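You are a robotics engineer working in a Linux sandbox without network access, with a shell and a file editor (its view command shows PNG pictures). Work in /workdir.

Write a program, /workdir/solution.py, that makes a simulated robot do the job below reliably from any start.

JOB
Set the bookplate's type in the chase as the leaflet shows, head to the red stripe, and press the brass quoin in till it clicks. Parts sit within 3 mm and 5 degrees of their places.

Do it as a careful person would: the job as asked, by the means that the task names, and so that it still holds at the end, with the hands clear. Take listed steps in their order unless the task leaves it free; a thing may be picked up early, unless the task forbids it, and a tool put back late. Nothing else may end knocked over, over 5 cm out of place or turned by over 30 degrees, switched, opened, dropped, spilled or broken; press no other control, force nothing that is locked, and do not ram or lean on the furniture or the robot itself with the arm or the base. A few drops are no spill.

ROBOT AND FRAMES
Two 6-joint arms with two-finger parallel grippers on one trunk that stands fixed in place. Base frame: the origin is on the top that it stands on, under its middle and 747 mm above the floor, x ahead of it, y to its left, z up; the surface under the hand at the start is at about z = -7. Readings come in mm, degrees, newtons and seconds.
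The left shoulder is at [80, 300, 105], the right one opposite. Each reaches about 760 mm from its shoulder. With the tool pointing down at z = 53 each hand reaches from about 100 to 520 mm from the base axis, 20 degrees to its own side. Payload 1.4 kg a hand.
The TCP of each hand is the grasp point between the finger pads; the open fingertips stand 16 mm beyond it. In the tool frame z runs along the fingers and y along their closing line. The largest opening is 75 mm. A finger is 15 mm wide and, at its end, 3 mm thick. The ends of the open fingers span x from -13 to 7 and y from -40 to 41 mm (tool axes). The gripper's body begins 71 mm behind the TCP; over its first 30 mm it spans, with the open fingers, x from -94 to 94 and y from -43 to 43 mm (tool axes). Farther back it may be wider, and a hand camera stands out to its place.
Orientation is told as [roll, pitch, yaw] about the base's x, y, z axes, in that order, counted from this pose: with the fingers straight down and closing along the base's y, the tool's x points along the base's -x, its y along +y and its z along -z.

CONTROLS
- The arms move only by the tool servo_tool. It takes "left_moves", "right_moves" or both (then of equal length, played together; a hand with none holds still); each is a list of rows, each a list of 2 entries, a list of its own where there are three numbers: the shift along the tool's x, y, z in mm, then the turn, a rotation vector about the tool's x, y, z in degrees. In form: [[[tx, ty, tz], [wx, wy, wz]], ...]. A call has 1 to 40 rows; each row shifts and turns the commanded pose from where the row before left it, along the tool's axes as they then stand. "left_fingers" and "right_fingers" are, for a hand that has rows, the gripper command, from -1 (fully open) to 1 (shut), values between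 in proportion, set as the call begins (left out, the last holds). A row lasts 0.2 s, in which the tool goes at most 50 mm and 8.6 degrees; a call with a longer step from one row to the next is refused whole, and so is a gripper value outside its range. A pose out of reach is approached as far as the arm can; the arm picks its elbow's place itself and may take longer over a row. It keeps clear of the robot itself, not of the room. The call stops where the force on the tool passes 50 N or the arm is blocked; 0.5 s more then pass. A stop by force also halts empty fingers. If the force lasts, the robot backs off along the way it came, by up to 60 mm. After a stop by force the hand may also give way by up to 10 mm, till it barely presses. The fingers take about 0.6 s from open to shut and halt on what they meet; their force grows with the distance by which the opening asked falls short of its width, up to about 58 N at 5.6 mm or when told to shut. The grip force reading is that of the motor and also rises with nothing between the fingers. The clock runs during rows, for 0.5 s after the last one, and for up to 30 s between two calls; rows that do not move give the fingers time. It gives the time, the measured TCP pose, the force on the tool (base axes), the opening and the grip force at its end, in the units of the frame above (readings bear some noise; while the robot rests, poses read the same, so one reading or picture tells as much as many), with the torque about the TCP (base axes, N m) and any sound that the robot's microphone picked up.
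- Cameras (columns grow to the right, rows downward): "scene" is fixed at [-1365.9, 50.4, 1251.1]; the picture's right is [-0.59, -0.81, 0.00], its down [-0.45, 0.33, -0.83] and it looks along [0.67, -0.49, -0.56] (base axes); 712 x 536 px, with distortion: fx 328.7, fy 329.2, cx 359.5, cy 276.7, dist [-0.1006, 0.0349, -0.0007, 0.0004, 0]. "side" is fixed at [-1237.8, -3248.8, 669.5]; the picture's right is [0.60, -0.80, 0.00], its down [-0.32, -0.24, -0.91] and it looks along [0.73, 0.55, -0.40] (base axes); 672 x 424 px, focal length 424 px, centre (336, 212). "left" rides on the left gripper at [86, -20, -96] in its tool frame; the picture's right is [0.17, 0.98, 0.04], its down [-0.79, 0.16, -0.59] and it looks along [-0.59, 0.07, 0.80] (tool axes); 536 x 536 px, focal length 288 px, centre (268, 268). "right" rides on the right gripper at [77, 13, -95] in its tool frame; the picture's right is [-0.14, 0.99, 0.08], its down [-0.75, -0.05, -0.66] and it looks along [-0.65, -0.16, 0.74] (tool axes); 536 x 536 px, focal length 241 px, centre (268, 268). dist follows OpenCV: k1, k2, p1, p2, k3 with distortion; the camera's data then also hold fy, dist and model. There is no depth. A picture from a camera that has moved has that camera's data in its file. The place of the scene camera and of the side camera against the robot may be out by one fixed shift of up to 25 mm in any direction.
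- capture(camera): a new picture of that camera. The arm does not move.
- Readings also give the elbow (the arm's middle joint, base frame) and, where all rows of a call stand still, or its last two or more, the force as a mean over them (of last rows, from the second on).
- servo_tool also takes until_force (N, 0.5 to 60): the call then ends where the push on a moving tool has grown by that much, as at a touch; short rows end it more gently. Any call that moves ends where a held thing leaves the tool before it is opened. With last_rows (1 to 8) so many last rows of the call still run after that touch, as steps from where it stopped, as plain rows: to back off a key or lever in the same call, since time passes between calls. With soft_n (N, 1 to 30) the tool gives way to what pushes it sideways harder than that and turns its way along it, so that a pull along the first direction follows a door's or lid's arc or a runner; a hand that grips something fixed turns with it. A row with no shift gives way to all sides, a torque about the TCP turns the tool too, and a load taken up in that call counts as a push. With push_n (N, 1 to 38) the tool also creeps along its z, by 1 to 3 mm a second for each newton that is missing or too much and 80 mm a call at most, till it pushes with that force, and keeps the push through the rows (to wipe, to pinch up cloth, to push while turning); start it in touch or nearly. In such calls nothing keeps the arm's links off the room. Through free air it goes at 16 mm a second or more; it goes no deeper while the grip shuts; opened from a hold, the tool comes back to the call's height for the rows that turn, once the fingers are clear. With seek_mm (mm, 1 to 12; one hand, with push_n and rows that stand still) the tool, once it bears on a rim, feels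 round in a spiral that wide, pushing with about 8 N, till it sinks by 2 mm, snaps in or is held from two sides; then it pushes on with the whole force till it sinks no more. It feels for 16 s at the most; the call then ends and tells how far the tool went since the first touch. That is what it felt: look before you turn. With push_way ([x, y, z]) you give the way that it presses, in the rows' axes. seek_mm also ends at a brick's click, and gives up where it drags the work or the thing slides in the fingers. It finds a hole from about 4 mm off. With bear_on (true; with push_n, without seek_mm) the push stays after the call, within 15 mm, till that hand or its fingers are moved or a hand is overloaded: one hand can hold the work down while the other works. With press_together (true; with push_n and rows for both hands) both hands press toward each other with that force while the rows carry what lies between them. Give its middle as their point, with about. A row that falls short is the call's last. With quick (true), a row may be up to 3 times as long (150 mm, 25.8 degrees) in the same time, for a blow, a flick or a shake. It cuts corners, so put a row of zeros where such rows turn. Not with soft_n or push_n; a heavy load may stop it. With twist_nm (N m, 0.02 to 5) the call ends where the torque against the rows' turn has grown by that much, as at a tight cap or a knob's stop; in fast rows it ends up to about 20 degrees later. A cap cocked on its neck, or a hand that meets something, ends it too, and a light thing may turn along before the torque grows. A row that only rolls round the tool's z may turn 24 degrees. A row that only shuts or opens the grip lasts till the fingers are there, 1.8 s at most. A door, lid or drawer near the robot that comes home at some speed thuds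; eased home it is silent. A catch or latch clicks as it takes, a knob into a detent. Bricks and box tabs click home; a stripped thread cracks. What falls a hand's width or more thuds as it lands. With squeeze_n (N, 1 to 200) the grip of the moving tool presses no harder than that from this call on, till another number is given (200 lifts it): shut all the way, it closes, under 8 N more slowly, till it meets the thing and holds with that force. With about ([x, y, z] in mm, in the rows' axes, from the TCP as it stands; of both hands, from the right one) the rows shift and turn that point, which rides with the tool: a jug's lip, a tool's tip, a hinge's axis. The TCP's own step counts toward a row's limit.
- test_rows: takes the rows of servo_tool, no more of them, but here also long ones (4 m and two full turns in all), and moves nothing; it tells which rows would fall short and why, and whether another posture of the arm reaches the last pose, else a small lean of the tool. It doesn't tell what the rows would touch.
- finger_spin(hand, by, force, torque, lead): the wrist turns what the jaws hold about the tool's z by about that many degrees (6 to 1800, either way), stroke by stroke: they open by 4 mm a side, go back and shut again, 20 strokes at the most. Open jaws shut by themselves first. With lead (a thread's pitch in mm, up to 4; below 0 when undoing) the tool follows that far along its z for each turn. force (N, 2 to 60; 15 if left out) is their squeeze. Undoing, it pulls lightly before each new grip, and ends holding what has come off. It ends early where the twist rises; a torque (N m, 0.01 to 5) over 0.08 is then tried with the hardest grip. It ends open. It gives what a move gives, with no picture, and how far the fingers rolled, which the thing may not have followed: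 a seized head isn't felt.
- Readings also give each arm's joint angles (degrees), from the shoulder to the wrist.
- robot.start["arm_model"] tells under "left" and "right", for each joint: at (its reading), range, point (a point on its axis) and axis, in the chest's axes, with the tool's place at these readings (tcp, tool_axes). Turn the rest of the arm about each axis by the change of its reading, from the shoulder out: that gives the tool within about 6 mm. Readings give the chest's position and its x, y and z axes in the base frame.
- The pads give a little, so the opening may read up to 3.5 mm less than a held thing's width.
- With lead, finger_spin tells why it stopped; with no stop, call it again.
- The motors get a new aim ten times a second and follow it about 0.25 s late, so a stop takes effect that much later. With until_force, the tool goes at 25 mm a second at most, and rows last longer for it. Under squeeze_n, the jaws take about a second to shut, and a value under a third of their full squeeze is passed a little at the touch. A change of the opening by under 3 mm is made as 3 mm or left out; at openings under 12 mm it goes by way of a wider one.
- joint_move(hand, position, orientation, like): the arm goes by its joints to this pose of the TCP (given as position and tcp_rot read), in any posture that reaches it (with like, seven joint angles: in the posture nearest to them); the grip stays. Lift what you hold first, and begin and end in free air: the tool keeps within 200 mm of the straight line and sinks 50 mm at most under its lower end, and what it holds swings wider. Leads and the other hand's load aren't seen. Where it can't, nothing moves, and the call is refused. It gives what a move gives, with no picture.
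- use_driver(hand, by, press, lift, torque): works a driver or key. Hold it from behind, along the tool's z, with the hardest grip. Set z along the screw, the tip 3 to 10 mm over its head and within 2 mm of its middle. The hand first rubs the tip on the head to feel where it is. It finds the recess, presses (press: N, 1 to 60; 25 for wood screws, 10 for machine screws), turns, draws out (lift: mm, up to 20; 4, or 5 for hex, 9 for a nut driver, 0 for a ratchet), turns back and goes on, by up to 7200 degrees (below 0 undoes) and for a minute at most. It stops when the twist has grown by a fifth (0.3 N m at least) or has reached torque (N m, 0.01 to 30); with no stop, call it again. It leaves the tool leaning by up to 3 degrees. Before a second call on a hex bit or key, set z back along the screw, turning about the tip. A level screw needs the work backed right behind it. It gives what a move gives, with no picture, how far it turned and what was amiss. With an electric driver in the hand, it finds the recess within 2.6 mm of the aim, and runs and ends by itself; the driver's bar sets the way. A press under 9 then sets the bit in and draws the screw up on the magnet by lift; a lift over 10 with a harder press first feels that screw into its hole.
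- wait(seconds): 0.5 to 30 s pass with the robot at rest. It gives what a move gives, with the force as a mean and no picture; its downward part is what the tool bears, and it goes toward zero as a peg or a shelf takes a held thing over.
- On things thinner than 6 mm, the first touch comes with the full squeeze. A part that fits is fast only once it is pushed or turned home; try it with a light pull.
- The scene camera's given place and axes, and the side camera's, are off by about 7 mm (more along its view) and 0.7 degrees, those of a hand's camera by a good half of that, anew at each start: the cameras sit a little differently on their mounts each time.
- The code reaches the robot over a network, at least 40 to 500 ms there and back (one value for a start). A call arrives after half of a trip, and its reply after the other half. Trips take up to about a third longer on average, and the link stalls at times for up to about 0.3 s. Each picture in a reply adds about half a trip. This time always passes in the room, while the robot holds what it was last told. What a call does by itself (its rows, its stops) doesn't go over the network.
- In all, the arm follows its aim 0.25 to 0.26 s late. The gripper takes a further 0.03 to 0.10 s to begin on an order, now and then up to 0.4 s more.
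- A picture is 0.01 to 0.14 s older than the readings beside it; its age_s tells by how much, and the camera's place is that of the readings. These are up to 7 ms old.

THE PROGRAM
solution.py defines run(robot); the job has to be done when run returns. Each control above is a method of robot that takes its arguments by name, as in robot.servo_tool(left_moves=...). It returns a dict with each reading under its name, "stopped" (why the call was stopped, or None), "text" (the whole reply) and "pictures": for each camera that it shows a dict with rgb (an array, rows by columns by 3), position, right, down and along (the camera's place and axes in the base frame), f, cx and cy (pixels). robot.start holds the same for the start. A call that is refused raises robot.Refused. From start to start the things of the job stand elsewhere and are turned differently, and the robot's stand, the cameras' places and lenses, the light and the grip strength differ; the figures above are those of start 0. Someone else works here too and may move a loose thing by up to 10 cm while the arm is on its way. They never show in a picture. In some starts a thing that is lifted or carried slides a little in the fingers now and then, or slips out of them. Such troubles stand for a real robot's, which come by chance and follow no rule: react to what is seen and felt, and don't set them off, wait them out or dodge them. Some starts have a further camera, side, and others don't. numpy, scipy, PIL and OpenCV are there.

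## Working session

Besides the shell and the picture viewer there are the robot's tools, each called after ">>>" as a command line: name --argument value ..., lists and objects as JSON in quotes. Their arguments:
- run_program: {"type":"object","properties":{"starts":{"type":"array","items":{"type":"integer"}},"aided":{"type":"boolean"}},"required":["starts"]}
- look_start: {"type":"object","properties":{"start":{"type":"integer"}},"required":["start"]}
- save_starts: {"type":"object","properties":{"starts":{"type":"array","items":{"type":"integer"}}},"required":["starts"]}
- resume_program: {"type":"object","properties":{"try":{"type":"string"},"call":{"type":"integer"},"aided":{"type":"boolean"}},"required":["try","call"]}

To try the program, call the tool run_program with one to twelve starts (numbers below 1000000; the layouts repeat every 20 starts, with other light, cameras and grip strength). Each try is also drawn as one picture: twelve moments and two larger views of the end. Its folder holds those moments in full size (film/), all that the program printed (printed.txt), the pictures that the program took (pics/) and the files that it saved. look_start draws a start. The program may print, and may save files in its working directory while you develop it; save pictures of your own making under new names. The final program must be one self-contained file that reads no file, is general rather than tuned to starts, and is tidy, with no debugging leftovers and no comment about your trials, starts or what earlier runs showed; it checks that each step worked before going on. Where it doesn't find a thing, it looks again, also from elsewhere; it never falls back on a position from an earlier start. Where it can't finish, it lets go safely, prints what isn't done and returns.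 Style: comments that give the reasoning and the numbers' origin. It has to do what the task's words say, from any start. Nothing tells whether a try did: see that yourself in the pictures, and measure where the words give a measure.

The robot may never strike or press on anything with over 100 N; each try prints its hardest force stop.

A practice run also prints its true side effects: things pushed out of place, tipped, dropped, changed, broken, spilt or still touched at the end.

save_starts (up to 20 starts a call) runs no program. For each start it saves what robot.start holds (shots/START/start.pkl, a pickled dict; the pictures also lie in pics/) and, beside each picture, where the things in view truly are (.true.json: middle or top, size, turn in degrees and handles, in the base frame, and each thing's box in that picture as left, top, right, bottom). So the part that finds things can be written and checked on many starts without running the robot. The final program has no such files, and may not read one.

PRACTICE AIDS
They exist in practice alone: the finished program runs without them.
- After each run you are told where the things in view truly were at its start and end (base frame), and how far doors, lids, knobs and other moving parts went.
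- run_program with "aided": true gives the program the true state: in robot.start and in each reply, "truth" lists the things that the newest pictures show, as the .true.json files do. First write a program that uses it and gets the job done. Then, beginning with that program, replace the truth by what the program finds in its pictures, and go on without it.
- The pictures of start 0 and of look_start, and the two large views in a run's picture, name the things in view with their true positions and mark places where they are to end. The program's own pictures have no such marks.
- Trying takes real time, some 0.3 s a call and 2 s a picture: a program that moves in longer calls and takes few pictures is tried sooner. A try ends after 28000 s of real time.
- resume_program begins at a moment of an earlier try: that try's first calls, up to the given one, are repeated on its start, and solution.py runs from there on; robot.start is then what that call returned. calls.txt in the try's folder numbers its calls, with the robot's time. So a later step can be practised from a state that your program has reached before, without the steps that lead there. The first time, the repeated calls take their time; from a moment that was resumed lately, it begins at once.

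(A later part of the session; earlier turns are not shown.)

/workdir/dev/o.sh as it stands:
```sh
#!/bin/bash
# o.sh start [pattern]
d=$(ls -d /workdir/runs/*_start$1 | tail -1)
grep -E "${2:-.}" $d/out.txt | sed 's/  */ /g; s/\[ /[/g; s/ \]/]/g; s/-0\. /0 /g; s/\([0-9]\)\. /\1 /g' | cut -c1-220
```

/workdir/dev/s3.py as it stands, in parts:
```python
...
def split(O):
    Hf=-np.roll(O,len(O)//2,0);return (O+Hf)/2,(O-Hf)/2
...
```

```bash
cd /workdir/dev && cat src/50_arm* && cat dbg.py && cat s.sh
```

```text
# ======================================================================================
# Moving an arm and looking through its camera
# ======================================================================================

GRID_SUPPORT = 150  # pixels of line, each way, that make a view's place certain
SWING_PLAY = 0.165  # degrees by which the arm trails its first motor, either way; no weight takes up that play
PARKED = np.array([20.0, -25, 112, 85, 0, 0])  # the left arm drawn in and aside, its hand high over its own foot


class Arm:
    """One arm. `aim` and `read` are poses as the robot reckons them; `pose` is the true one."""

    def __init__(self, robot, side):
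        self.robot, self.side = robot, side
        self.model = ArmModel(side)
        self.fix = np.eye(4)  # what the last picture showed beyond the model
        self.heard, self.swing = "", 0.0
        self.take(robot.start)
        self.aim = self.read
        self.first_view = self.as_view(robot.start["pictures"][side])
        self.mount = inv(self.read) @ self.first_view.told_pose
        self.tint, self.grid = np.zeros(2), np.eye(4)

    def take(self, reply):
        roll, pitch, yaw = reply[self.side + "_tcp_rot"]
        self.read = flat(*reply[self.side + "_position"], yaw) @ turn(1, pitch) @ turn(0, roll) @ TOOL_DOWN
        self.joints = inverse(self.side, self.read)  # finer than the joint readings' tenth of a degree
        self.joints[0] = self.trail(self.joints[0])
        self.opening = reply[self.side + "_opening"]

    def mirrored(self, postures):
        """Postures given for the left arm, as this arm takes them."""
        return postures * SIDE[self.side] ** np.array([1, 0, 0, 0, 1, 1])

    def trail(self, motor):
        self.swing = np.clip(self.swing, motor - SWING_PLAY, motor + SWING_PLAY)
        return self.swing

    @property
    def pose(self):
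        return self.model.pose(self.joints) @ self.fix

    lag = property(lambda self: self.aim[:3, 3] - self.read[:3, 3])  #D
    def follow(self, aims, opening=None, slack=8.0, **options):
        """Run through the aims, a row each. The hand may end `slack` mm from the last one."""
        if opening is not None:
            options[self.side + "_fingers"] = float(np.clip(1 - 2 * opening / FULL_OPENING, -1, 1))
        for first in range(0, len(aims), 40):
            steps = [to_vector(inv(a) @ b) for a, b in itertools.pairwise([self.aim, *aims[first:first + 40]])]
            options[self.side + "_moves"] = np.reshape(steps, (-1, 2, 3)).tolist()
            try:
                reply = self.robot.servo_tool(**options)
            except self.robot.Refused as refusal:
                raise Trouble(f"a move was refused: {refusal}")
            for aim in aims[first:first + 40][:-2]:
                self.trail(inverse(self.side, aim)[0])
            self.take(reply)
            self.heard += reply["text"].lower()
            self.aim = aims[first:first + 40][-1]
            mm, degrees = apart(self.aim, self.read)
            if reply["stopped"] or mm > slack or degrees > slack / 3:
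                say('short', mm, degrees, inverse(self.side, self.aim), self.joints, [l for l in reply['text'].splitlines() if not l.startswith(('left', 'right', 'chest', 'time'))])  #D
                self.aim = self.read  # after a move that fell short the robot goes on from where it is
                raise Trouble(f"the {self.side} arm {reply['stopped'] or 'fell short of its aim'}")

    def fingers(self, opening, slack=8.0):
        self.follow([self.aim] * 4, opening, slack)

    def travel(self, postures, opening=None):
        """Go through postures, straight in the joints."""
        fine = np.concatenate([np.linspace(a, b, 2 + int(norm(b - a)))
                               for a, b in itertools.pairwise([inverse(self.side, self.aim), *postures])])
        aims = [self.aim]
        for pose in forward(self.side, fine):
            if max(np.divide(apart(aims[-1], pose), (26, 6))) > 1:  # with a fine step more, within a row's limit
                aims.append(pose)
        self.fix = np.eye(4)
        self.follow(aims[1:] + [pose, pose], opening)
        # The robot never tells its own aim. In free air the hand scatters round it, so this closes in on it.
        self.aim = self.aim @ from_vector(0.3 * to_vector(inv(self.aim) @ self.read))

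    def reading_for(self, pose):
        joints = self.model.posture(pose @ inv(self.fix))
        if joint_room(joints) < 0:
            raise Trouble(f"a pose is out of the {self.side} arm's reach")
        joints[0] += np.clip(5 * (joints[0] - self.swing), -SWING_PLAY, SWING_PLAY)
        return forward(self.side, joints)

    def move(self, pose, step=12.0, slack=8.0, exact=False):
        """Go straight to a true pose, `step` mm a row. The joints stick; to be `exact`, the aim is
        then moved on by most of what is missing, till the hand is within 0.7 mm."""
        goal = self.reading_for(pose)
        self.follow(between(self.aim, goal, step, step / 2.5) + [goal], slack=slack)
        for _ in range(4 if exact else 0):
            missing = goal[:3, 3] - self.read[:3, 3]
            if norm(missing) < 0.9:
                break
            self.follow([shift(*0.4 * missing) @ self.aim], slack=slack)

    def lift(self, height):
        """Straight up as far as the joints allow, whatever state the arm is in."""
        joints = np.clip(inverse(self.side, shift(z=height) @ self.read), *JOINT_RANGE.T)
        self.follow(between(self.aim, forward(self.side, joints), 6, 3), slack=40)
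        self.aim = self.read

    def as_view(self, picture):
        view = View(picture)
        view.joints, view.opening = self.joints, self.opening
        return view

    def snap(self):
        return self.as_view(self.robot.capture(camera=self.side)["pictures"][self.side])

    def prepare(self, view):
        view.pose, view.tint = self.model.pose(view.joints) @ self.mount, self.tint
        view.open_sight = sight_past_hand(view, self.mount, view.opening)

    def locate(self, view):
        """Place a view on the grid, if it shows enough of it and that fits the readings."""
        self.prepare(view)
        expected = inv(self.grid) @ view.pose
        pose, support = refine_on_grid(view, expected, trust=(3, 0.7))
        if support < 4 * GRID_SUPPORT and (start := search_grid(view, expected)) is not None:
            pose, support = max((pose, support), refine_on_grid(view, start, trust=(10, 2)), key=lambda r: r[1])
        mm, degrees = apart(pose, expected)
        if support > GRID_SUPPORT and mm < 22 and degrees < 4:
            view.pose, view.on_grid = self.grid @ pose, True

    def look(self):
        """A new picture, which also tells where the hand truly is."""
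        view = self.snap()
        self.locate(view)
        if view.on_grid:
            hand = view.pose @ inv(self.mount)
            if norm(np.array(self.model.joints) - self.joints).min() > 6:
                self.model.learn([self.joints], [hand])
            self.fix = inv(self.model.pose(self.joints)) @ hand
        view.pose = self.pose @ self.mount
        return view


def sharpness(view, points):
    """A weight for how well a view resolves level points: about 1 from 300 mm straight above."""
    return (view.eye[2] * 300**2 / norm(points - view.eye) ** 3) ** 2


def from_above(views, points, values):
    """Mean of the views' `values` at the points, weighted by how well each view shows them."""
    total = weights = 0.0
    for view in views:
        weight = view.shows(points) * sharpness(view, points)
        total, weights = total + weight * sample(values(view), view.project(points)), weights + weight
    return total / (weights + 1e-4)


def warmth(view):
    """How much more orange than the mat each pixel is, 0 to 1: wood and brass stand out."""
    return np.clip((hue(view.rgb) - np.float32(view.tint)).sum(2), 0, 1)


def calibrate(arms, surveys):
    """From each arm's survey views: its camera's seat and tint, the grid's pose, the arm's model."""
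    grids, groups = [], []
    for arm, views in zip(arms, surveys):
        arm.model, arm.mount = ArmModel(arm.side), find_mount(views, arm.mount)
        arm.tint = np.median(np.concatenate([view.piece_hues[view.pieces[:, 0, 1] < view.centre[1]] for view in views
                                             if view.pose[1, 2] * SIDE[arm.side] < 0.3]), axis=0)
        for view in views:
            arm.prepare(view)
        grid, agreeing = count_cells(arm.model, views, arm.mount)
        grids.append(grid)
        groups.append(agreeing)
    # The arms can disagree by half a cell, so what both see between them decides on the cell.
    x, y = np.mgrid[50:550:4, -300:300:4]
    spots = carry(inv(grids[0]), np.dstack([x, y, 0 * x + 12]))
    first = from_above(groups[0], spots, warmth)
    nearest = np.round((carry(inv(grids[0]), [300, 0, 0]) - carry(inv(grids[1]), [300, 0, 0]))[:2] / GRID_PITCH)

    def likeness(offset):
        pair = first, from_above(groups[1], spots - np.r_[offset, 0], warmth)
        return np.multiply(*(image - cv2.GaussianBlur(image, (0, 0), 6) for image in pair)).sum()

    offset = max(((nearest + cells) * GRID_PITCH for cells in itertools.product((-1, 0, 1), repeat=2)), key=likeness)
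    grid = shift(z=GRID_HEIGHT) @ grids[0] @ from_vector(to_vector(inv(grids[0]) @ grids[1] @ shift(*-offset)) / 2)
    for arm, views, agreeing, own in zip(arms, surveys, groups, (grid, grid @ shift(*offset))):
        arm.grid = grid
        arm.model.learn([view.joints for view in agreeing],
                        [own @ view.pose @ inv(arm.mount) for view in agreeing], rounds=40)
        for view in views:
            arm.locate(view)


import pickle,time,traceback
np.set_printoptions(precision=2,suppress=True,linewidth=200)
_OUT=open('out.txt','w');_T=[0.];_N=[0];_PICS=[]
def say(*a): print('%3d %5.0f'%(_N[0],_T[0]),*[np.round(x,2) if isinstance(x,(float,np.floating)) else x for x in a],file=_OUT,flush=True)
class Spy:
    def __init__(s,r): s.r=r;s.start=r.start;s.Refused=r.Refused;s.last=r.start
    def __getattr__(s,n):
        def f(**k):
            _N[0]+=1;o=getattr(s.r,n)(**k);_T[0]=o.get('time',_T[0])
            if n!='capture': s.last=o
            if o.get('truth'): s.truth=o['truth']
            return o
        return f
def overlay(view,items,name):
    z=2;im=cv2.resize(view.rgb[...,::-1],None,fx=z,fy=z,interpolation=cv2.INTER_CUBIC)
    for k,(sh,pose) in enumerate(items):
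        P=visible_pieces(view,sh,pose,[it for j,it in enumerate(items) if j!=k])
        for a,b in zip(view.project(carry(pose,P[:,0]-.4*P[:,1])),view.project(carry(pose,P[:,0]+.4*P[:,1]))):
            cv2.line(im,tuple(np.int32(((a+.5)*z-.5)*16)),tuple(np.int32(((b+.5)*z-.5)*16)),(0,255,0),1,cv2.LINE_AA,4)
    cv2.imwrite('v%03d%s.jpg'%(_N[0],name),im[::-1,::-1],[1,88])
_LAST=[None];_KF=open('looks.pkl','wb')
def keep(job,view,arm):
    K=job.stock;items=[('chase',K.chase.pose)]+[(t.kind.name,t.pose) for t in K.lying]
    pickle.dump(dict(n=_N[0],side=arm.side,pose=view.pose,mount=arm.mount,opening=view.opening,on_grid=view.on_grid,tint=view.tint,f=view.focal,c=view.centre,scale=K.chase.scale,items=items,lumps=list(K.lumps),values=arm.model.values,grid=arm.grid,joints=view.joints,
        held=(K.held.kind.name,K.held.pose) if K.held else None,png=cv2.imencode('.png',view.rgb)[1]),_KF);_KF.flush()
#!/bin/bash
for s in "$@"; do echo "== $s click $(/workdir/dev/o.sh $s 'press.*True' | wc -l)"; /workdir/dev/o.sh $s 'Trouble|shove|leant' | sed "s/Trouble Trouble//; s/'//g; s/; the commanded pose is now the measured one//" | cut -c1-190; done
```

```bash
cd /workdir/dev && sed -n 1,192p src/60_parts*
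```

```text
# ======================================================================================
# The parts. All sizes were measured by fitting these models to pictures of the things,
# and hold for a chase of 188 mm; the whole set scales with the chase.
# A part's axes, and the chase's: x along the line, y to the head, z up from its underside.
# ======================================================================================

BLOCK_LENGTH, BLOCK_HEIGHT, INK_HEIGHT = 34.2, 21.55, 23.5
# Each block's width and the outline of its mirrored letter (ink to the right of the way;
# holes after a bar). F and P are not in the bookplate; they are known so as to be left alone.
BLOCKS = {
    "star": (37.5, "0,17.1 2.2,5.2 8.7,8.7 5.2,2.2 17.2,0 5.2,-2.2 8.7,-8.7 2.2,-5.2 0,-17.1 -2.2,-5.2 "
                   "-8.7,-8.7 -5.2,-2.2 -17.2,0 -5.2,2.2 -8.7,8.7 -2.2,5.2"),
    "E": (24.1, "-10.5,15 10.4,15 10.3,8.4 8.1,8.4 8.1,-8.4 10.3,-8.4 10.4,-15 -10.4,-15 -10.4,-2.2 -5.6,-2.2 "
                "-5.1,-8.5 0.5,-8.6 0.5,-3.1 -3.5,-3.1 -3.5,3.6 0.5,3.6 0.5,8.6 -5.1,8.5 -5.6,3.1 -10.5,3.1"),
    "X": (27.1, "-10.9,15 -2.6,15 -2.6,8.7 -3.6,8.6 -1.9,4.1 0.6,8.6 -0.3,8.5 -0.4,15 11.4,15 11.3,8.4 9.5,8.4 "
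                "4.9,1.1 10.1,-8.5 11.8,-8.4 11.9,-15 2.8,-15 2.9,-8.7 4.7,-8.6 2.1,-3.2 -1.1,-8.7 0.6,-8.8 "
                "0.7,-15 -12,-15 -11.8,-8.5 -10.1,-8.4 -4.7,0.3 -9,8.4 -10.8,8.4"),
    "L": (22.6, "-3.1,15 9.6,15 9.4,8.5 7.5,8.5 7.5,-8.4 9.4,-8.4 9.6,-15 -9.6,-15 -9.6,-1.5 -5.1,-1.5 "
                "-4.5,-8.5 0,-8.5 0,8.5 -3,8.5"),
    "I": (14.1, "-5.5,15 5.5,15 5.4,8.4 3.4,8.4 3.4,-8.4 5.4,-8.4 5.5,-15 -5.5,-15 -5.4,-8.4 -3.4,-8.4 "
                "-3.4,8.4 -5.4,8.4"),
    "B": (25.6, "11.2,15 11,8.4 8.9,8.4 8.9,-8.5 11,-8.5 11.2,-15 -3.1,-15 -7.7,-13.9 -10.5,-10.7 -11.2,-6 "
                "-10.3,-2.1 -8.2,0.5 -10.1,3 -10.9,7 -10,11.2 -7.3,14 -3,15 "
                "| -1.7,8.6 -3.1,6.9 -3.1,4.8 -1.7,3.1 1.5,3 1.5,8.6 "
                "| -1.9,-2.5 -3.6,-4.3 -3.5,-6.8 -1.9,-8.6 1.5,-8.7 1.5,-2.4"),
    "R": (28.6, "12.7,15 12.6,8.5 10.3,8.5 10.3,-8.5 12.7,-8.5 12.8,-15 0.4,-15 0.5,-8.4 2.4,-8.4 2.4,-3 "
                "-0.5,-3.1 -1.6,-4.9 -1.9,-11 -3.3,-13.9 -6,-15 -12.8,-15 -12.7,-8.5 -10.1,-8.5 -9.6,-3.2 "
                "-7.8,0 -10.1,2.8 -11,7 -9.9,11.4 -6.9,14.1 -3.1,15 "
                "| -1,8.6 -2.6,6.9 -2.7,4.5 -1.2,2.6 2.4,2.4 2.4,8.7"),
    "S": (21.2, "-8.5,14.5 -5.2,14.4 -4.6,12.2 -1.5,14.6 2.2,15.2 5.9,13.9 8.2,10.8 9.2,6.6 8.8,1.8 6.9,-1.8 "
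                "3.6,-3.7 -1.2,-5.2 -2.5,-7.3 -1.2,-9.6 2.3,-8.9 4.6,-4.8 9,-4.8 9,-14.5 5.6,-14.5 4.9,-12.2 "
                "1.9,-14.5 -1.8,-15.2 -5.7,-14.1 -8.3,-10.8 -9.2,-6 -8.5,-1.2 -6.5,2.2 -3,4.1 1.3,5.5 2.5,7.4 "
                "1.3,9.5 -2,8.9 -4.1,5.1 -8.6,5.1"),
    "F": (20.0, "-8.3,15 8.3,15 8.3,8.3 6.4,8.3 6.4,-8.5 8.3,-8.5 8.3,-15 -2.8,-15 -2.8,-8.5 0.4,-8.5 0.4,-3.2 "
                "-2.6,-3.2 -2.6,3.5 0.4,3.5 0.4,8.4 -4.3,8.4 -4.3,2.4 -8.3,2.4"),
    "P": (30.0, "13.4,15 13.4,8.3 10.6,8.3 10.6,-8.5 13.4,-8.5 13.4,-15 -3.6,-15 -3.6,-8.5 1.5,-8.5 1.5,-4.2 "
                "-4.5,-3.8 -9.8,-1.8 -12.5,1.5 -13.3,5.7 -12.3,10 -9.3,13.3 -4,15 "
                "| -2,8.3 -4,6.5 -4,4.2 -2,2.4 1.6,2.1 1.6,8.5"),
}
# The forme as the leaflet shows it from above, stripe at the top, in the order of its steps.
FORME = [["star", "X", "E", "star"], ["reglet"], ["S", "I", "R", "B", "I", "L"], ["bar"], ["quoin"]]


def corners(low, high):
    return np.array(list(itertools.product(*zip(low, high))), float)


def centred(width, length, height, bottom=0.0):
    return np.array([[-width / 2, -length / 2, bottom], [width / 2, length / 2, height]])


def add_letter(shape, ink, cuts=None):
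    """Add a letter's edges to a shape, in pieces of 3 mm or in so many to each stretch of its outline."""
    for outline in ink:
        for a, b in zip(outline, np.roll(outline, -1, axis=0)):
            # The letter's flanks are dark too, so on the near side its outline lies at their foot.
            inward = np.array([b[1] - a[1], a[0] - b[0], 0]) / norm(b - a)
            for height, facing in ((BLOCK_HEIGHT, -inward), (INK_HEIGHT, inward + [0, 0, 0.2])):
                shape.line([*a, height], [*b, height], (facing, facing), inward, norm(b - a) / cuts if cuts else 3)
    return shape


class Kind:
    """A sort of part at this start's size: its edges with and without the letter, its bounds, and the
    box that it is held by."""

    def __init__(self, name, body, scale, ink=()):
        shape = copy.deepcopy(body)
        top = (shape.pieces[:, 0, 2] > BLOCK_HEIGHT - 0.1) & bool(ink)
        shape.pieces[top, 4, :2] = shape.pieces[top, 2:4, :2].sum(1)  # a block's top is lighter than what is round it
        self.name, self.body, self.shape = name, body.scaled(scale), add_letter(shape, ink).scaled(scale)
        self.bounds = np.array([self.shape.pieces[:, 0].min(0), self.shape.pieces[:, 0].max(0)])
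        self.size = self.bounds[1] - self.bounds[0]
        self.handle = self.shape.boxes[-1]
        self.ink = [outline * scale for outline in ink]
        self.either_way = name in ("star", "I", "reglet", "bar", "quoin")  # the same after a half turn
        # The S and the X are nearly so. Their outlines pair up, the first half's stretches with the second's.
        self.twinned = add_letter(Shape(), ink, cuts=3).scaled(scale) if name in ("S", "X") else None

    def seated(self, pose):
        """Turned as in this pose, but centred over the origin and resting on z = 0."""
        points = carry(pose, corners(*self.bounds))
        return shift(*-points.mean(0)[:2], -points[:, 2].min()) @ pose

    def rests(self):
        """The ways in which it can lie, upright first; the others are half turns of these."""
        return [self.seated(pose) for pose in (np.eye(4), turn(0, 90), turn(1, 90))[:3 if self.ink else 2]]

    def stands(self):
        """The ways in which it can be put down, upright first. The hand can turn a part far only about the
        fingers' closing line, so one that lies on the wrong face is righted by way of a third."""
        turns = [(0, 0), (0, 90), (0, -90), (1, 90), (1, -90)][:3 if self.name == "quoin" else 5]
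        return [self.seated(turn(*way)) for way in turns]

    def half_turns(self, pose):
        """This pose, and those with the same outline in which the letter or the tab points another way."""
        middle = shift(*self.body.boxes[0].mean(0))
        axes = (0, 1, 2) if self.ink else (1,) if self.name == "quoin" else ()
        poses = [pose] + [pose @ middle @ turn(axis, 180) @ inv(middle) for axis in axes]
        lowest = [carry(way, corners(*self.bounds))[:, 2].min() for way in poses]
        return [shift(z=lowest[0] - low) @ way for way, low in zip(poses, lowest)]

    @functools.cache
    def face(self, step):
        """Points over a block's top and a rim round it, and how light they should look."""
        half = np.ceil((self.size[:2] / 2 + 1.5) / step).astype(int)
        x, y = np.meshgrid(*((np.arange(-n, n) + 0.5) * step for n in half))
        fine = np.full((8 * len(x), 8 * len(x.T)), 0.3, np.float32)
        for outlines, level in (([corners(*self.bounds)[[0, 2, 6, 4], :2]], 1), (self.ink, 0)):
            cv2.fillPoly(fine, [np.int32((outline / step + half) * 8) for outline in outlines], level)
        picture = cv2.resize(cv2.GaussianBlur(fine, (0, 0), 4), x.shape[::-1], interpolation=cv2.INTER_AREA)
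        return np.dstack([x, y, 0 * x + self.size[2] - 1]), picture  # halfway up the letter


def make_block(name, scale):
    width, text = BLOCKS[name]
    ink = [np.array([point.split(",") for point in outline.split()], float) for outline in text.split("|")]
    return Kind(name, Shape().box(*centred(width, BLOCK_LENGTH, BLOCK_HEIGHT), step=3), scale, ink)


def make_kinds(scale):
    kinds = {name: make_block(name, scale) for name in BLOCKS}
    for name, thickness in (("reglet", 9.0), ("bar", 17.1)):
        kinds[name] = Kind(name, Shape().box(*centred(126.2, thickness, 20.1)), scale)
    # The quoin's body tapers over its lowest 5 mm; on it stands a tab to hold it by.
    quoin, profile = Shape(), np.array([[-6.1, 0], [-8.1, 5], [-8.1, 20.1], [8.1, 20.1], [8.1, 5], [6.1, 0]])
    sides = np.roll(profile, -1, axis=0) - profile
    normals = np.c_[np.zeros(6), -sides[:, 1], sides[:, 0]] / norm(sides)[:, None]
    for i, (point, side) in enumerate(zip(profile, sides)):
        if i not in (1, 4):
            quoin.line([-35.1, *point], [35.1, *point], normals[[i - 1, i]])
        for end in (-1, 1):
            quoin.line([35.1 * end, *point], [35.1 * end, *point + side], (normals[i], (end, 0, 0)), step=3)
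    quoin.solid(*centred(70.2, 16.2, 20.1, bottom=4)).box(*centred(28, 7.8, 34.2, bottom=20.1), step=3)
    kinds["quoin"] = Kind("quoin", quoin, scale)
    return kinds


class Chase:
    """A frame on a plate. At its foot two shoulders leave a pocket for the quoin."""

    def __init__(self, pose=np.eye(4), scale=1.0):
        self.pose, self.scale = pose, scale
        floor, rim, wall, head, shoulder, pocket = 11.15, 23.05, 64.1, 56.15, -44.0, 36.25
        self.floor, self.rim, self.head = scale * floor, scale * rim, scale * head
        shape = Shape().box(*centred(187.6, 171.7, floor), step=6).box(*centred(171.3, 155.4, rim, floor), step=6)
        shape.boxes = shape.boxes[:1]
        right = np.array([[pocket, -head], [pocket, shoulder], [wall, shoulder], [wall, head]])
        inside = np.r_[right, right[::-1] * [-1, 1]]
        for a, b in zip(inside, np.roll(inside, -1, axis=0)):
            inward = np.r_[a[1] - b[1], b[0] - a[0], 0] / norm(b - a)
            shape.line([*a, rim], [*b, rim], ((0, 0, 1), inward), step=5)
            shape.line([*a, floor], [*b, floor], (inward, inward), step=6)
        self.stripe = np.array([[-30.3, 60.85, rim], [30.3, 60.85, rim], [30.3, 73.4, rim], [-30.3, 73.4, rim]])
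        for a, b in zip(self.stripe, np.roll(self.stripe, -1, axis=0)):
            shape.line(a, b)
        for sign, solid in itertools.product((-1, 1), ([[0, head, 0], [85.6, 77.7, rim]],
                                                       [[0, -head, 0], [85.6, -77.7, rim]],
                                                       [[wall, -head, 0], [85.6, head, rim]],
                                                       [[pocket, -head, 0], [wall, shoulder, rim]])):
            shape.solid(*np.sort(np.multiply(solid, [sign, 1, 1]), axis=0))
        self.shape, self.stripe = shape.scaled(scale), self.stripe * scale
        self.type_top = (floor + INK_HEIGHT) * scale

    def covers(self, point, margin=0.0):
        return (abs(carry(inv(self.pose), point)[..., :2]) < self.shape.boxes[0, 1, :2] + margin).all(-1)


class Thing:
    """A part as last seen, and how well the picture matched it."""

    def __init__(self, kind, pose, score):
        self.kind, self.pose, self.score = kind, pose, score
        self.lead = 0.0  # by how much the near views have, in sum, favoured this pose over its half turn

    @property
    def shape(self):
        return self.kind.shape

    @property
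    def middle(self):
        return carry(self.pose, self.kind.bounds.mean(0))

    @property
    def corners(self):
        return carry(self.pose, corners(*self.kind.bounds))

    def distance_to(self, points):
        local = carry(inv(self.pose), points)
        return norm(local - np.clip(local, *self.kind.bounds))
```

```bash
cd /workdir/dev && cat w.py; cat c0.py; sed -n '400,416p' ../runs/037_start6014/calls.txt | cut -c1-260
```

```text
# w.py start[:run] name cols radius zoom calls...  : crops round a named thing
from lib import *
import os
if os.path.exists('/workdir/pics/m.png'): os.remove('/workdir/pics/m.png')
cols,r,z=map(int,sys.argv[1:4]);IM=[];N=[]
for a in sys.argv[4:]:
    if '/' in a: s,name=a.split('/');L=looks(*s.split(':'));continue
    n,_,m=a.rstrip('o').partition('@');e=min(L,key=lambda e:abs(e['n']-int(n)));v=as_view(e);f=min(L,key=lambda e:abs(e['n']-int(m or n)))
    P=[p for k,p in f['items']+([f['held']] if f['held'] else []) if k==name];tool=v.pose@inv(e['mount'])
    c=v.project(min((carry(p,[0,0,10]) for p in P),key=lambda p:norm(p-tool[:3,3])) if P else carry(tool,[0,0,40]))
    IM.append(draw(v,items_of(f) if 'o' in a else [],z,(c,r)));N.append(e['n'])
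sheet(IM,cols,labels=N)
from lib import *
import glob
def pics(d):
    C=[int(l.split()[0].rstrip(':.')) for l in open(d+'/calls.txt') if 'capture' in l]
    P=sorted((p for p in glob.glob(d+'/pics/*.png') if not p.split('/')[-1].startswith('000')),key=lambda p:int(p.split('/')[-1].split('_')[0]))
    return dict(zip(C,P))
if __name__=='__main__':
  IM=[];N=[]
  for a in sys.argv[1:]:
    r,c=a.split(':');P=pics('/workdir/runs/'+r);K=sorted(P);i=min(range(len(K)),key=lambda i:abs(K[i]-int(c)))
    for k in K[i-1:i+1]: IM.append(cv2.resize(cv2.imread(P[k])[::-1,::-1][110:390,130:410],(360,360),interpolation=2));N.append(f'{r} {k}')
  sheet(IM,4,labels=N)
400 641.9 s servo_tool
401 643.7 s servo_tool
402 644.5 s servo_tool
403 645.2 s servo_tool
404 646.0 s servo_tool
405 646.1 s capture
406 647.7 s servo_tool
407 649.1 s servo_tool
408 650.5 s servo_tool
409 650.5 s capture
410 652.0 s servo_tool
411 654.6 s servo_tool
412 656.1 s servo_tool
413 656.2 s capture
414 658.0 s servo_tool
415 660.0 s servo_tool
416 660.1 s capture
```

```bash
cd /workdir/dev && python3 w.py 2 130 3 6014/bar 397o 405o 409o 413o
```

```text
(no output)
```

View /workdir/pics/m.png

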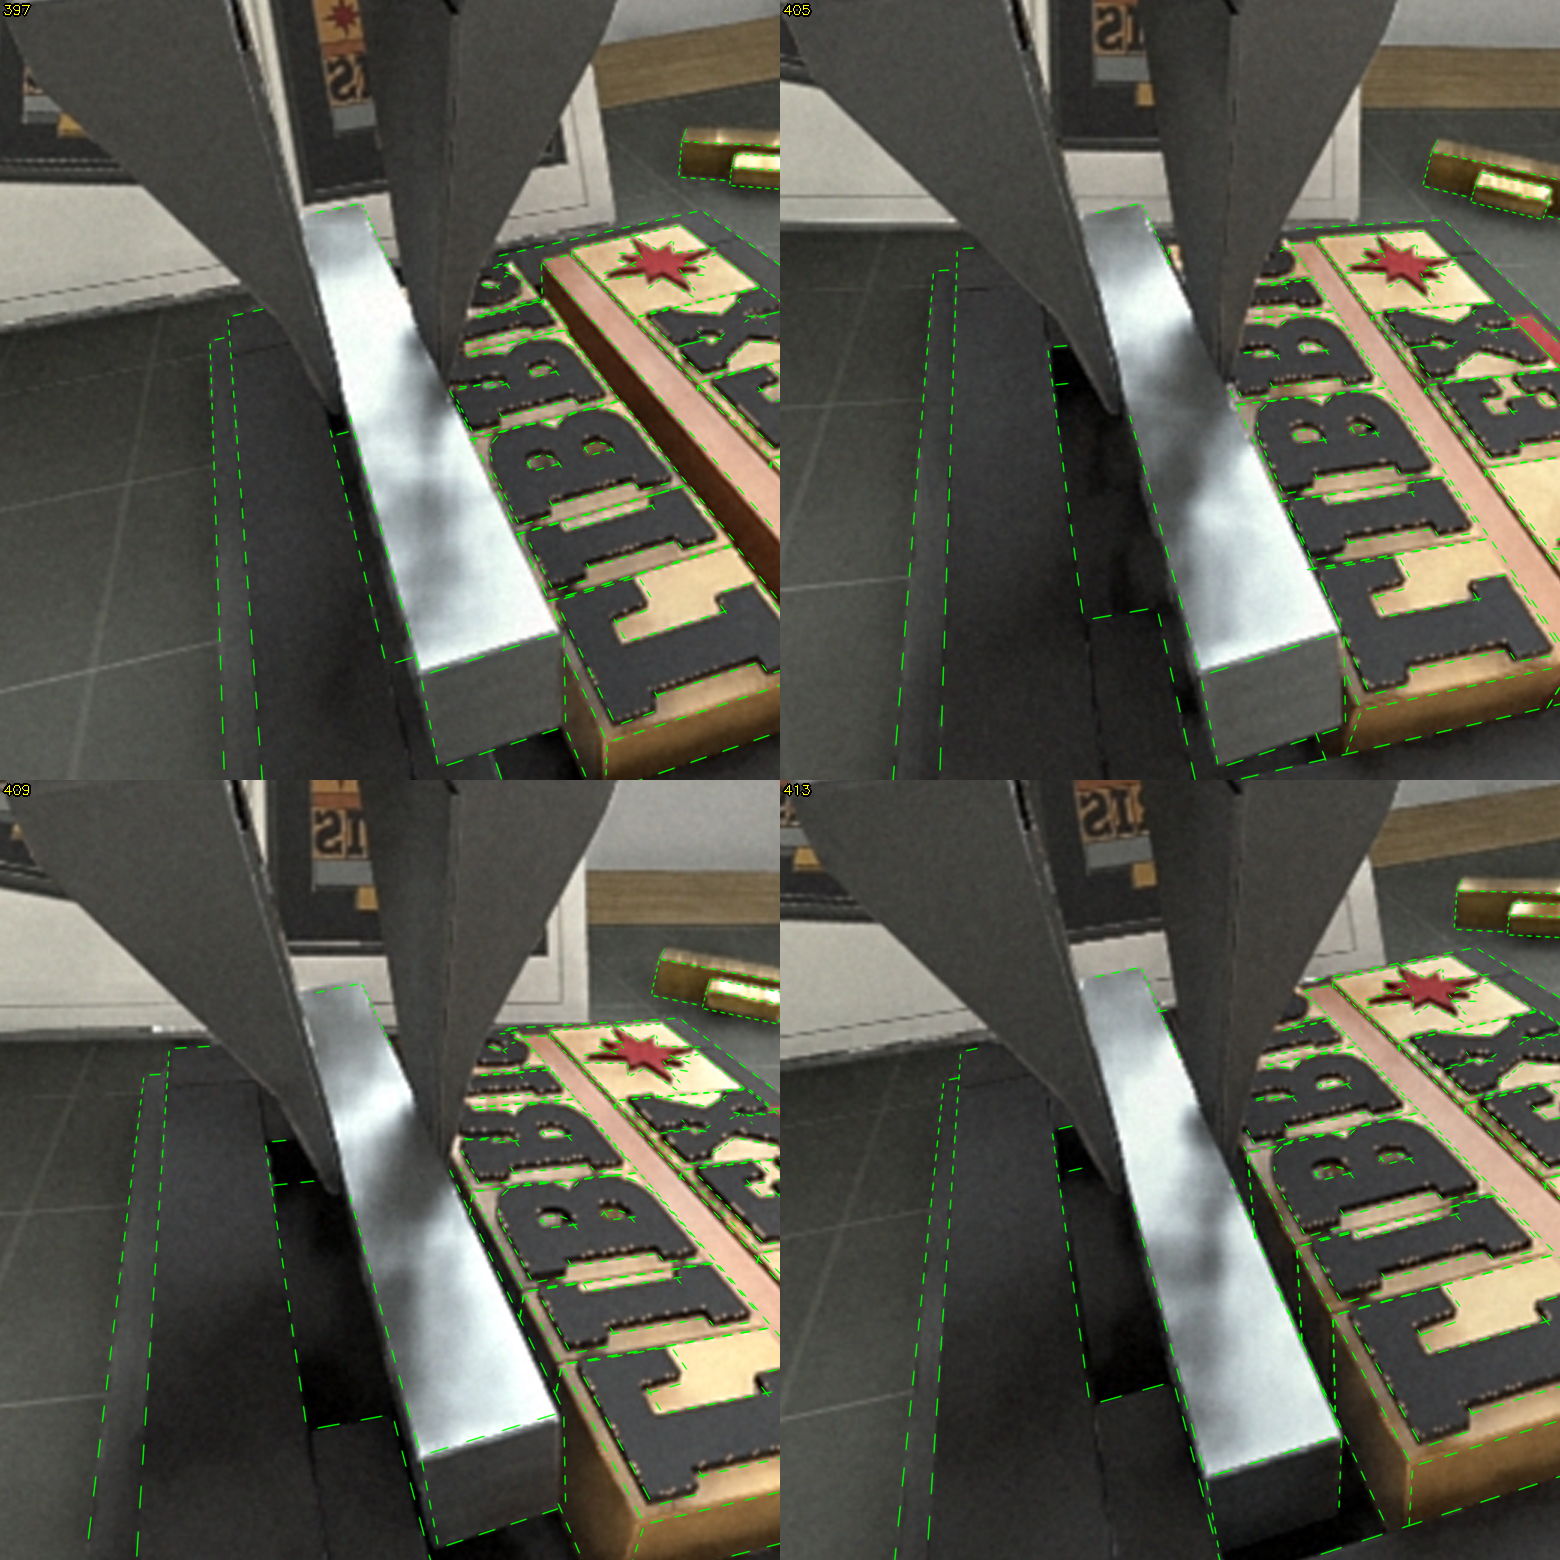

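```bash
cd /workdir/dev && cat > /tmp/st.py <<'E'
import glob,re,numpy as np
np.set_printoptions(precision=1,suppress=True,linewidth=200)
R={'bar':[],'reglet':[],'quoin':[]}
for f in sorted(glob.glob('/workdir/runs/0[23]*/out.txt')):
    if int(f.split('/')[3][:3])<24: continue
    cur=None;A=[]
    def flush():
        if cur in R and A: R[cur].append((f.split('/')[3],np.array(A)))
    for l in open(f):
        w=l.split()
        if len(w)>3 and w[2]=='took': flush();cur=w[3];A=[]
        elif len(w)>3 and w[2]=='at':
            v=[float(x) for x in re.findall(r'-?\d+\.?\d*',l)]
            if len(v)==11: A.append(v[2:])
    flush()
for k in ('bar','reglet'):
    print(k,len(R[k]));S=[]
    for n,A in R[k]:
        i=[j for j,a in enumerate(A) if a[4]<-2.5 and a[2]>16]
        if not i or i[-1]+2>=len(A): print(n,'odd',A[-1]);continue
        i=i[-1];S.append(np.r_[A[i],A[i+1],A[-1]])
        if k=='bar' or abs(A[i+1][0])>2.5 or A[i+1][2]>9.5 or A[-1][2]>1: print(n,A[i][[0,1,2,5]],A[i][6:],'|',A[i+1][[0,1,2,4]],A[i+1][6:],'|',A[-1][[0,1,2,3,4]])
    S=np.array(S);print(np.median(S,0));print(S.std(0));print(S.min(0));print(S.max(0))
E
python3 /tmp/st.py | sed 's/  */ /g; s/\[ /[/g; s/ \]/]/g' | cut -c1-170
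```

```text
bar 75
024_start102 [3.1 -3. 20. 0.5] [-1.9 1.1 1.6] | [-0.1 -3.4 6.4 -0.9] [-2.5 0.5 2.2] | [-0.3 -5.5 1.2 0.7 0.4]
024_start113 [2.7 -2.7 18.3 0.1] [-0.9 1.3 1.4] | [-1.7 -4.5 8.5 -0.5] [-0.9 1. 1.2] | [-0.7 -5.3 0.4 0.8 -0.4]
024_start114 [3.7 -3.5 20.5 0.7] [-0.3 0. -0.1] | [-0.6 -2. 6.8 -1.1] [-1.9 -0.5 1.] | [-0.8 -5. -0. 1.2 -0.2]
024_start120 [2.6 -4.2 19.3 0.5] [1.1 -0.6 1.3] | [-0.9 -2.9 7.5 -0.8] [-0.6 0.2 1.] | [-0.8 -5.2 -0.4 0.6 -0.2]
024_start121 [2.4 -3.9 19.4 0.8] [0.5 -0.4 0.6] | [-0.5 -2.7 7. -0.4] [-2. -0.7 0.6] | [-0.5 -5.1 -0.5 0.5 -0.1]
024_start122 [3.5 -3. 20.3 0.2] [-2.1 -0. 0.8] | [-0.4 -1.3 6.8 -0.6] [-1.8 -1.6 2.2] | [-0.4 -5.2 0.2 0.5 -0.]
024_start123 [2.2 -4.1 21.2 0.5] [1.4 0.5 0.5] | [-0.9 -4.3 8.5 -0.4] [-1.2 0.2 1.1] | [-0.8 -4.9 -0.4 0.2 -0.]
024_start124 [2.7 -3. 20.4 0.4] [2.5 0.9 3.] | [-1. -4.4 8.3 -1.2] [-1.2 1.8 1.4] | [-1.5 -5.6 -0.5 1.3 0.3]
024_start125 [2.3 -4.7 21.5 0.4] [0.3 0. 0.5] | [-0.8 -4.4 9.3 -0.7] [-1.7 1.5 0.7] | [-0.6 -5.5 1.2 -0. -0.6]
024_start126 [2.5 -3.4 19.4 0.5] [0.5 1.6 1.2] | [-0.3 -4.3 8. -0.7] [-2.1 0.4 0.7] | [-0. -4.8 -0. 0.6 -0.7]
024_start127 [1.5 -3.7 21.1 0.5] [0.3 1. 0.4] | [-0.8 -4.2 7.6 -0.5] [-1.1 1.5 1.7] | [-0.8 -5.2 -0.1 1.1 0.3]
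024_start128 [4.1 -3.7 20.1 0.2] [-0.2 -0.5 0.3] | [-0.3 -3. 8.6 -0.3] [-2.4 -0.6 0.2] | [-0.2 -4.7 -0.1 0.7 -0.5]
028_start129 [2.9 -4.3 20.3 0.6] [0.8 1.5 0.5] | [-0.9 -4.1 8.4 -0.6] [-0.9 1.5 1.] | [-1.2 -5.5 -0.2 0.6 0.5]
028_start130 [3.1 -2.8 20.5 0.3] [1.2 -0.6 1.7] | [-0.8 -4.2 7.6 -0.5] [-1.4 0.9 1.5] | [-0.9 -5.2 -0.1 0.6 -0.]
028_start131 [3.3 -3.4 20.8 0.4] [-1.3 1.6 1.7] | [0.1 -4.6 8.8 -0.8] [-2.1 1.3 2.] | [0.3 -5.3 -0.3 1. -0.9]
028_start132 [4. -2. 21. 0.3] [-0.3 0.5 -0.2] | [-0.5 -4.4 9.8 -0.8] [-2.2 0.6 -1.1] | [-0.8 -4.7 -0.1 0.1 0.]
028_start133 [3.9 -4.7 21.6 0.3] [-0.1 0.7 -0.1] | [-1.2 -4.2 9.1 -0.] [-1.6 0.8 1.4] | [-0.9 -5.4 -0.3 0.5 -0.9]
028_start134 [2.8 -3.8 20.2 0.4] [0.3 -0.2 0.3] | [-0.8 -0.4 7.7 -0.8] [-1.7 -2.6 0.7] | [-0.6 -4.9 0. 0.6 -0.3]
028_start135 [2.9 -2.6 21.5 0.5] [1.2 0.5 0.9] | [-0.8 -4.7 8.2 -0.9] [-1.4 2.1 1.4] | [-0.9 -5.6 0. 1.6 -0.3]
028_start136 [2.2 -3.4 20.4 0.2] [0.6 -0.2 -0.1] | [-0.8 -3.1 9. -0.2] [-1.8 -0.3 -0.6] | [-0.6 -4.6 -0.6 1.1 -0.1]
028_start137 [3.6 -3.6 21.2 0.] [-0.1 0.8 1.5] | [-0.8 -3.6 9.4 -0.6] [-1.8 0.3 0.8] | [-0.8 -5.7 -0.4 0.5 -0.4]
028_start138 [3. -4.2 20.9 0.4] [-0.1 -0.1 2.2] | [-0.7 -2.5 5.3 -0.8] [-1.3 -0.5 3.5] | [-1. -4.9 0.1 0.6 -0.]
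028_start139 [3.1 -3.8 19.6 0.6] [0.9 1.1 2.9] | [-0.7 -3.9 6.5 -0.8] [-1.6 1. 1.8] | [-1. -4.9 1. 0.6 0.1]
028_start141 [2.9 -4.2 19.3 0.6] [0.5 -1. 1.8] | [-0.6 -2.9 7.4 -0.4] [-2.1 -1.3 0.4] | [-0.5 -4.7 2. 0.3 0.2]
029_start142 [2.8 -2.8 20.3 0.7] [-1.2 0.3 1.5] | [-0.1 -3. 6.5 -0.7] [-2.2 -0.1 1.9] | [-0.5 -5.3 0.3 1.7 -0.4]
029_start143 [3.2 -2.6 21.6 -0.] [0.3 0. 1.3] | [-1.1 -4.5 9.3 -0.6] [-1.2 0.8 1.] | [0.1 -5.5 -1.1 0.8 0.2]
029_start144 [3.3 -2.9 20.7 0.8] [0.1 -0.7 0.3] | [-1. -1.8 9.3 -0.7] [-1. -0.9 0.8] | [-1. -5.7 -0.5 0. -0.2]
029_start145 [2.9 -3.3 21.6 0.5] [0.3 0.4 0.5] | [-0.8 -4.6 8.4 -1.2] [-1.5 1.3 1.7] | [-0.9 -5.4 0.5 0.1 0.4]
029_start146 [3.6 -4.4 19.4 -0.] [-0.2 0.8 1.4] | [-0.8 -3.1 7.5 -0.7] [-2. -0. 0.8] | [0.5 -5.2 -0.4 1.5 -0.3]
029_start147 [2.6 -4. 19.2 1.] [0.6 0.2 2.6] | [-0.7 -3.1 8. -0.7] [-1.3 0.1 1.6] | [-0.6 -5.6 -0. 0.6 -0.6]
029_start148 [4.4 -3.6 20.3 0.3] [-0.2 -0.3 0.] | [-0.3 -3. 9.2 -0.6] [-2.3 -0.1 -0.2] | [-0.3 -4.6 -0. 0.9 -0.3]
029_start155 [2.5 -3.3 21.2 0.] [1.8 1.1 1.] | [-1.1 -5.7 8.5 -0.5] [-1. 2. 1.] | [-1.1 -6.4 -0.3 0.6 -0.1]
029_start156 [3.5 -3.3 19.5 0.3] [0.1 0.3 0.6] | [-1. -3. 8.3 -0.3] [-1.8 0.2 0.6] | [-0. -5.5 -0.6 1.2 -0.3]
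029_start160 [2. -3.3 19.5 0.5] [0.2 1.6 0.9] | [-0.5 -4. 7.4 -0.6] [-2. 0.6 0.7] | [0.2 -5. 0.3 0.8 -0.]
029_start161 [2.4 -4.3 18.9 0.9] [1.4 -0.2 1.1] | [-0.6 -3.1 7.6 -0.7] [-1.8 -1.2 0.8] | [-0.7 -4.7 -0.3 0.3 -0.]
029_start165 [3.7 -4.1 20.4 0.3] [-0.4 1.4 1.3] | [-0.9 -4.5 9.1 -1.] [-1.6 1.3 1.2] | [-0.8 -5.8 -0.5 1. -0.3]
032_start217 [3.2 -3.3 21.8 0.3] [-0.7 1.1 0.4] | [-0.2 -4. 10. -1.] [-1.8 0.6 -0.2] | [-0.1 -6. -0.9 0.6 -0.5]
032_start3000 [2.7 -4.5 18.9 0.7] [0.3 0.7 0.1] | [-0.4 -3.9 10. -0.9] [-1.2 1.2 -1.4] | [-0.5 -4.6 -0.3 0.9 -0.4]
032_start3001 [2.7 -4.1 18.9 0.6] [0.5 -0. 1.7] | [-0.6 -3.1 7.6 -0.4] [-1.8 -0.4 1.1] | [-0.6 -4.6 -0.1 0.7 -0.]
032_start3008 [4. -3.2 20.1 0.5] [-1.4 -0.7 1.4] | [-0.2 -3.2 7.6 -0.6] [-2.4 0. 1.3] | [-0.1 -5.1 0. 0.4 -0.8]
035_start4002 [4.4 -4. 20. 0.5] [-0.9 0.4 1.] | [-0.4 -1.9 6.3 -0.7] [-1.9 -0.9 2.3] | [-0.1 -5.1 0.4 1.2 0.]
035_start4003 [2.4 -2.7 22.2 0.5] [1.6 0.1 0.6] | [-0.7 -4.4 9. -0.5] [-1.2 0.5 1.4] | [-0.8 -5.3 -0.4 0.4 -0.1]
035_start4008 [3.2 -4. 19.2 0.2] [0.2 0. 0.8] | [-0.4 -3.8 8.8 -0.7] [-1.9 0.3 0.2] | [-0.4 -4.9 -0.1 0.2 -0.2]
035_start4009 [3.1 -4.8 20.4 1.] [0.8 0.6 1.] | [-1.3 -3.7 7.4 -0.5] [-0.8 0.6 1.4] | [-1.4 -5.2 -0.5 0.3 0.1]
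035_start4010 [2.8 -3.2 21.9 0.3] [0.4 0.6 -0.1] | [-0.9 -4.6 6.8 -0.2] [-1.7 1.4 1.1] | [-0.5 -5.9 -0.2 0.1 0.1]
035_start4011 [3. -2.9 21.4 0.7] [-1.5 0.8 1.1] | [0.3 -4.7 9. -0.6] [-1.7 0.7 1.4] | [-0.8 -5.6 -0.1 0.4 -0.6]
035_start4012 [3.2 -4.1 20.1 0.2] [1.1 0.3 0.8] | [-0.4 -2.8 8.8 -0.6] [-2.7 0.5 0.4] | [0.1 -4.3 -0. 1.4 -1.2]
035_start4013 [1.8 -3.2 22.5 0.2] [0.3 1.9 0.8] | [-0.6 -4.8 6.8 -1.3] [-1.6 1.4 2.2] | [-0.5 -5.7 0.3 0.7 -0.1]
035_start4014 [3.8 -3.6 19.1 0.4] [0.3 0.8 0.6] | [-1.3 -2.9 8.6 -0.9] [-0.9 -0.1 0.3] | [-1.1 -4.9 -0.6 0.7 0.1]
035_start4018 [3.3 -3.2 19.7 0.3] [-0.7 1.3 2.3] | [-1.1 -3.1 7.8 -0.5] [-1.4 -0. 1.9] | [-0.5 -5.6 0.1 0.9 0.1]
035_start4019 [2.4 -3.7 19.4 0.7] [0.5 0.3 2.2] | [-0.8 -3.5 7.1 -0.7] [-1.4 0.5 1.8] | [-0.4 -5.6 -0.4 0.2 -0.2]
035_start4021 [2.8 -4.7 19.3 0.6] [0.8 0.8 0.2] | [-0.8 -3.9 7.9 -0.7] [-1.3 0.3 0.6] | [-0.7 -4.9 -0. 0.7 -0.4]
036_start5001 [3.2 -4.5 19.4 1.] [0.3 0.3 1.4] | [-0.5 -3.1 7.9 -0.3] [-2.2 -0.1 0.6] | [-0.1 -4.9 -0.4 1. 0.4]
036_start5003 [3.1 -3.1 21.8 0.3] [1.2 0.9 0.7] | [-1.4 -4.9 8.8 -0.4] [-1.4 0.4 0.9] | [-1. -5.6 -0.7 0.1 -0.]
036_start5004 [3.2 -3.4 21.7 0.1] [1.3 1.4 -0.] | [-0.7 -4.6 8.2 -0.6] [-1.8 1.2 1.] | [-0.8 -5.9 -0.5 0.3 0.]
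036_start5005 [2.4 -3.3 21.6 0.2] [1. 1.3 1.5] | [-0.6 -4.1 7.4 -0.9] [-2. 1.1 2.6] | [-1. -5.7 -0.6 2.1 -0.5]
036_start5006 [3. -3.7 19.8 0.1] [-0.1 0.2 -0.1] | [-0.6 -3.1 8.2 -0.5] [-2. -0. 0.6] | [-0.5 -4.7 0.2 1.4 -0.3]
036_start5007 [2.1 -2.6 21.1 0.7] [0.3 0.1 1.7] | [-0.8 -3.2 6.4 -0.3] [-1.7 0.4 2.6] | [-0.7 -5.7 -0.4 0.5 -0.4]
036_start5011 [3.1 -3.6 21.6 0.3] [-0.5 1.6 0.6] | [0. -4.4 9.8 -0.8] [-2.3 0.9 0.9] | [0.3 -5.8 -0. 0.6 -0.3]
036_start5015 [2.2 -4. 21. 0.7] [0.8 -0.4 1.1] | [-0.7 -3. 9.4 -0.6] [-0.6 0.2 0.9] | [-0.9 -5.8 -0.3 0.5 -0.3]
036_start5016 [3.8 -3.5 19.6 0.] [-1.3 -0.5 -0.5] | [-1.1 -2.9 8.1 -1.1] [-1.8 -0.3 0.3] | [-0.6 -5.6 1.5 0.1 0.4]
036_start5017 [2. -2.2 22.6 0.3] [0. 0.7 1.6] | [-0.2 -4.6 8.1 -1.] [-1.8 0.9 1.1] | [-0.5 -6. 0.6 0.1 -0.]
036_start5022 [4.7 -3.4 20. 0.6] [-1.2 0.9 1.3] | [-0.3 -3.1 8. -0.8] [-2.3 0.1 1.3] | [-0.2 -5.1 0.1 1.4 0.1]
037_start5000 [2.8 -3.9 18.1 0.7] [0.5 -1.1 1.6] | [-0.7 -2.3 8.3 -0.5] [-1.7 -0.8 0.1] | [-0.8 -5.1 -0.7 0.5 0.2]
037_start5015 [2.6 -3.2 21.2 0.3] [2.4 -0.1 2.1] | [-1.1 -4.2 7.5 -0.6] [-0.6 1.5 1.9] | [-1.1 -5.9 -0.3 -0. -0.6]
037_start6002 [3. -3.5 21. 0.3] [-1.3 -0.1 0.2] | [-0.6 -3. 5.7 -0.8] [-1.8 0.6 3.1] | [0.8 -4.6 1.4 -0.1 0.1]
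037_start6008 [3.5 -4.8 20.6 0.2] [-0.8 0.5 2.3] | [-0.4 -3.6 7.3 -0.6] [-2.2 0.2 1.6] | [-0.2 -5.1 -0.3 0.9 -0.1]
037_start6009 [2.8 -3.8 20.6 0.5] [0.1 0.6 0.6] | [-1. -3.5 8.3 -0.4] [-1.3 0.5 0.6] | [-1. -5.4 -0.5 1. 0.2]
037_start6010 [2.6 -4.3 20.1 1.] [-0. 1.1 0.9] | [-0.8 -4.8 8.1 -0.3] [-1.6 1.8 0.6] | [-0.9 -5.4 1. 0.8 0.2]
037_start6012 [3.7 -3.9 21.1 0.1] [0.3 -0.8 1.6] | [-0.4 -2.2 9. -0.5] [-2.2 0.1 0.1] | [-0.2 -4.6 -0.3 0.2 -0.3]
037_start6013 [2.5 -3.6 21.2 0.4] [-1.2 1.9 0.] | [0.1 -4.5 8. -0.3] [-2.1 0.8 1.6] | [-0.4 -6. 0.4 0.2 0.2]
037_start6014 [3.6 -4.4 19.4 0.5] [1.3 1.5 2.] | [-9.2 -3.3 11. 1.1] [4.6 1.1 -0.8] | [-9.4 -5. 5.2 1. 6.4]
037_start6016 [3.7 -2.4 19.8 0.1] [-0.3 -0.8 -0.1] | [-0.8 -2.5 7.5 -0.8] [-1.9 -0.5 0.7] | [-0.6 -4.6 -0.1 0.5 -0.3]
037_start6018 [2.9 -4.4 20.1 0.2] [0.4 1.3 0.6] | [-1.6 -4.2 7.3 -0.9] [-1.1 0.9 1.8] | [-0.6 -5.5 0.4 0.6 -0.6]
037_start6019 [3. -4.7 20.8 0.5] [-0.5 1. -0.7] | [-1. -3.6 7.8 -0.5] [-1.3 0.8 0.9] | [-1.1 -5. -0.5 1.4 -0.3]
[3. -3.6 20.4 9.6 -4. 0.4 0.3 0.5 0.9 -0.7 -3.6 8.1 9.9 -0.6 0. -1.7 0.5 1. -0.6 -5.2 -0.1 0.6 -0.1 0. -0.7 -1.3 -2.1]
[0.6 0.6 1. 0.3 0.3 0.3 0.9 0.7 0.8 1. 0.9 1. 0.3 0.3 0.2 0.9 0.9 0.9 1.1 0.4 0.8 0.5 0.8 0.2 0.8 0.7 0.7]
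[1.5 -4.8 18.1 8.5 -5.4 0. -2.1 -1.1 -0.7 -9.2 -5.7 5.3 9.3 -1.3 -0.5 -2.7 -2.6 -1.4 -9.4 -6.4 -1.1 -0.1 -1.2 -0.4 -2.7 -3.1 -7.2]
[4.7 -2. 22.6 10.2 -3.4 1. 2.5 1.9 3. 0.3 -0.4 11. 10.6 1.1 0.5 4.6 2.1 3.5 0.8 -4.3 5.2 2.1 6.4 0.4 4. 0.7 -1.]
reglet 77
024_start126 [3.8 -7.8 20.6 0.1] [0.5 1.2 0.2] | [2.1 -7.7 14.9 -1.6] [-3. -0.4 -5.8] | [1.5 -7.6 14.8 0.7 -1.2]
036_start5015 [2.4 -6. 21.9 0.2] [-0. -0.2 0.3] | [0.1 -7.7 8.4 -0.9] [-1. 0.4 -0.1] | [1.8 -8.3 2.9 -0.2 -0.6]
037_start5015 odd [1.6 -7.4 2. 0.1 -0.7 0.3 -1.6 0.9 -4.]
037_start6009 [3.1 -6.8 20.3 -0.1] [-0.2 -0. 1.4] | [-0.9 -7.1 8.6 -0.7] [-1.6 -0.1 -0.8] | [-0.5 -6.2 1.4 -0. -1.6]
[2.7 -6.9 20.6 0. -3.8 0. 0.3 -0.2 0.2 -0.7 -7. 7. -0.1 -0.7 -0.1 -1.4 -0.1 0.4 -0.6 -7.1 -0.1 0.1 -0.5 0.1 -0.7 0.2 -2.3]
[0.6 0.7 0.8 0.3 0.2 0.2 0.8 0.7 0.8 0.4 0.8 1.4 0.3 0.2 0.3 0.5 0.8 1.1 0.5 0.6 1.8 0.2 0.3 0.2 0.5 0.8 1.3]
[1.3 -8.6 19.1 -0.6 -4.3 -0.4 -1.3 -1.8 -1. -1.2 -9. 4.2 -0.9 -1.6 -0.5 -3. -2.2 -5.8 -1.2 -9.1 -0.9 -0.6 -1.6 -0.6 -2.3 -1.8 -12.4]
[3.8 -5.5 22.5 0.5 -3.3 0.5 2.8 1.7 2.3 2.1 -5.2 14.9 0.7 -0.2 0.6 -0.5 1.7 2.9 1.8 -5.5 14.8 0.7 0.3 0.5 0.3 3. -1.6]
```

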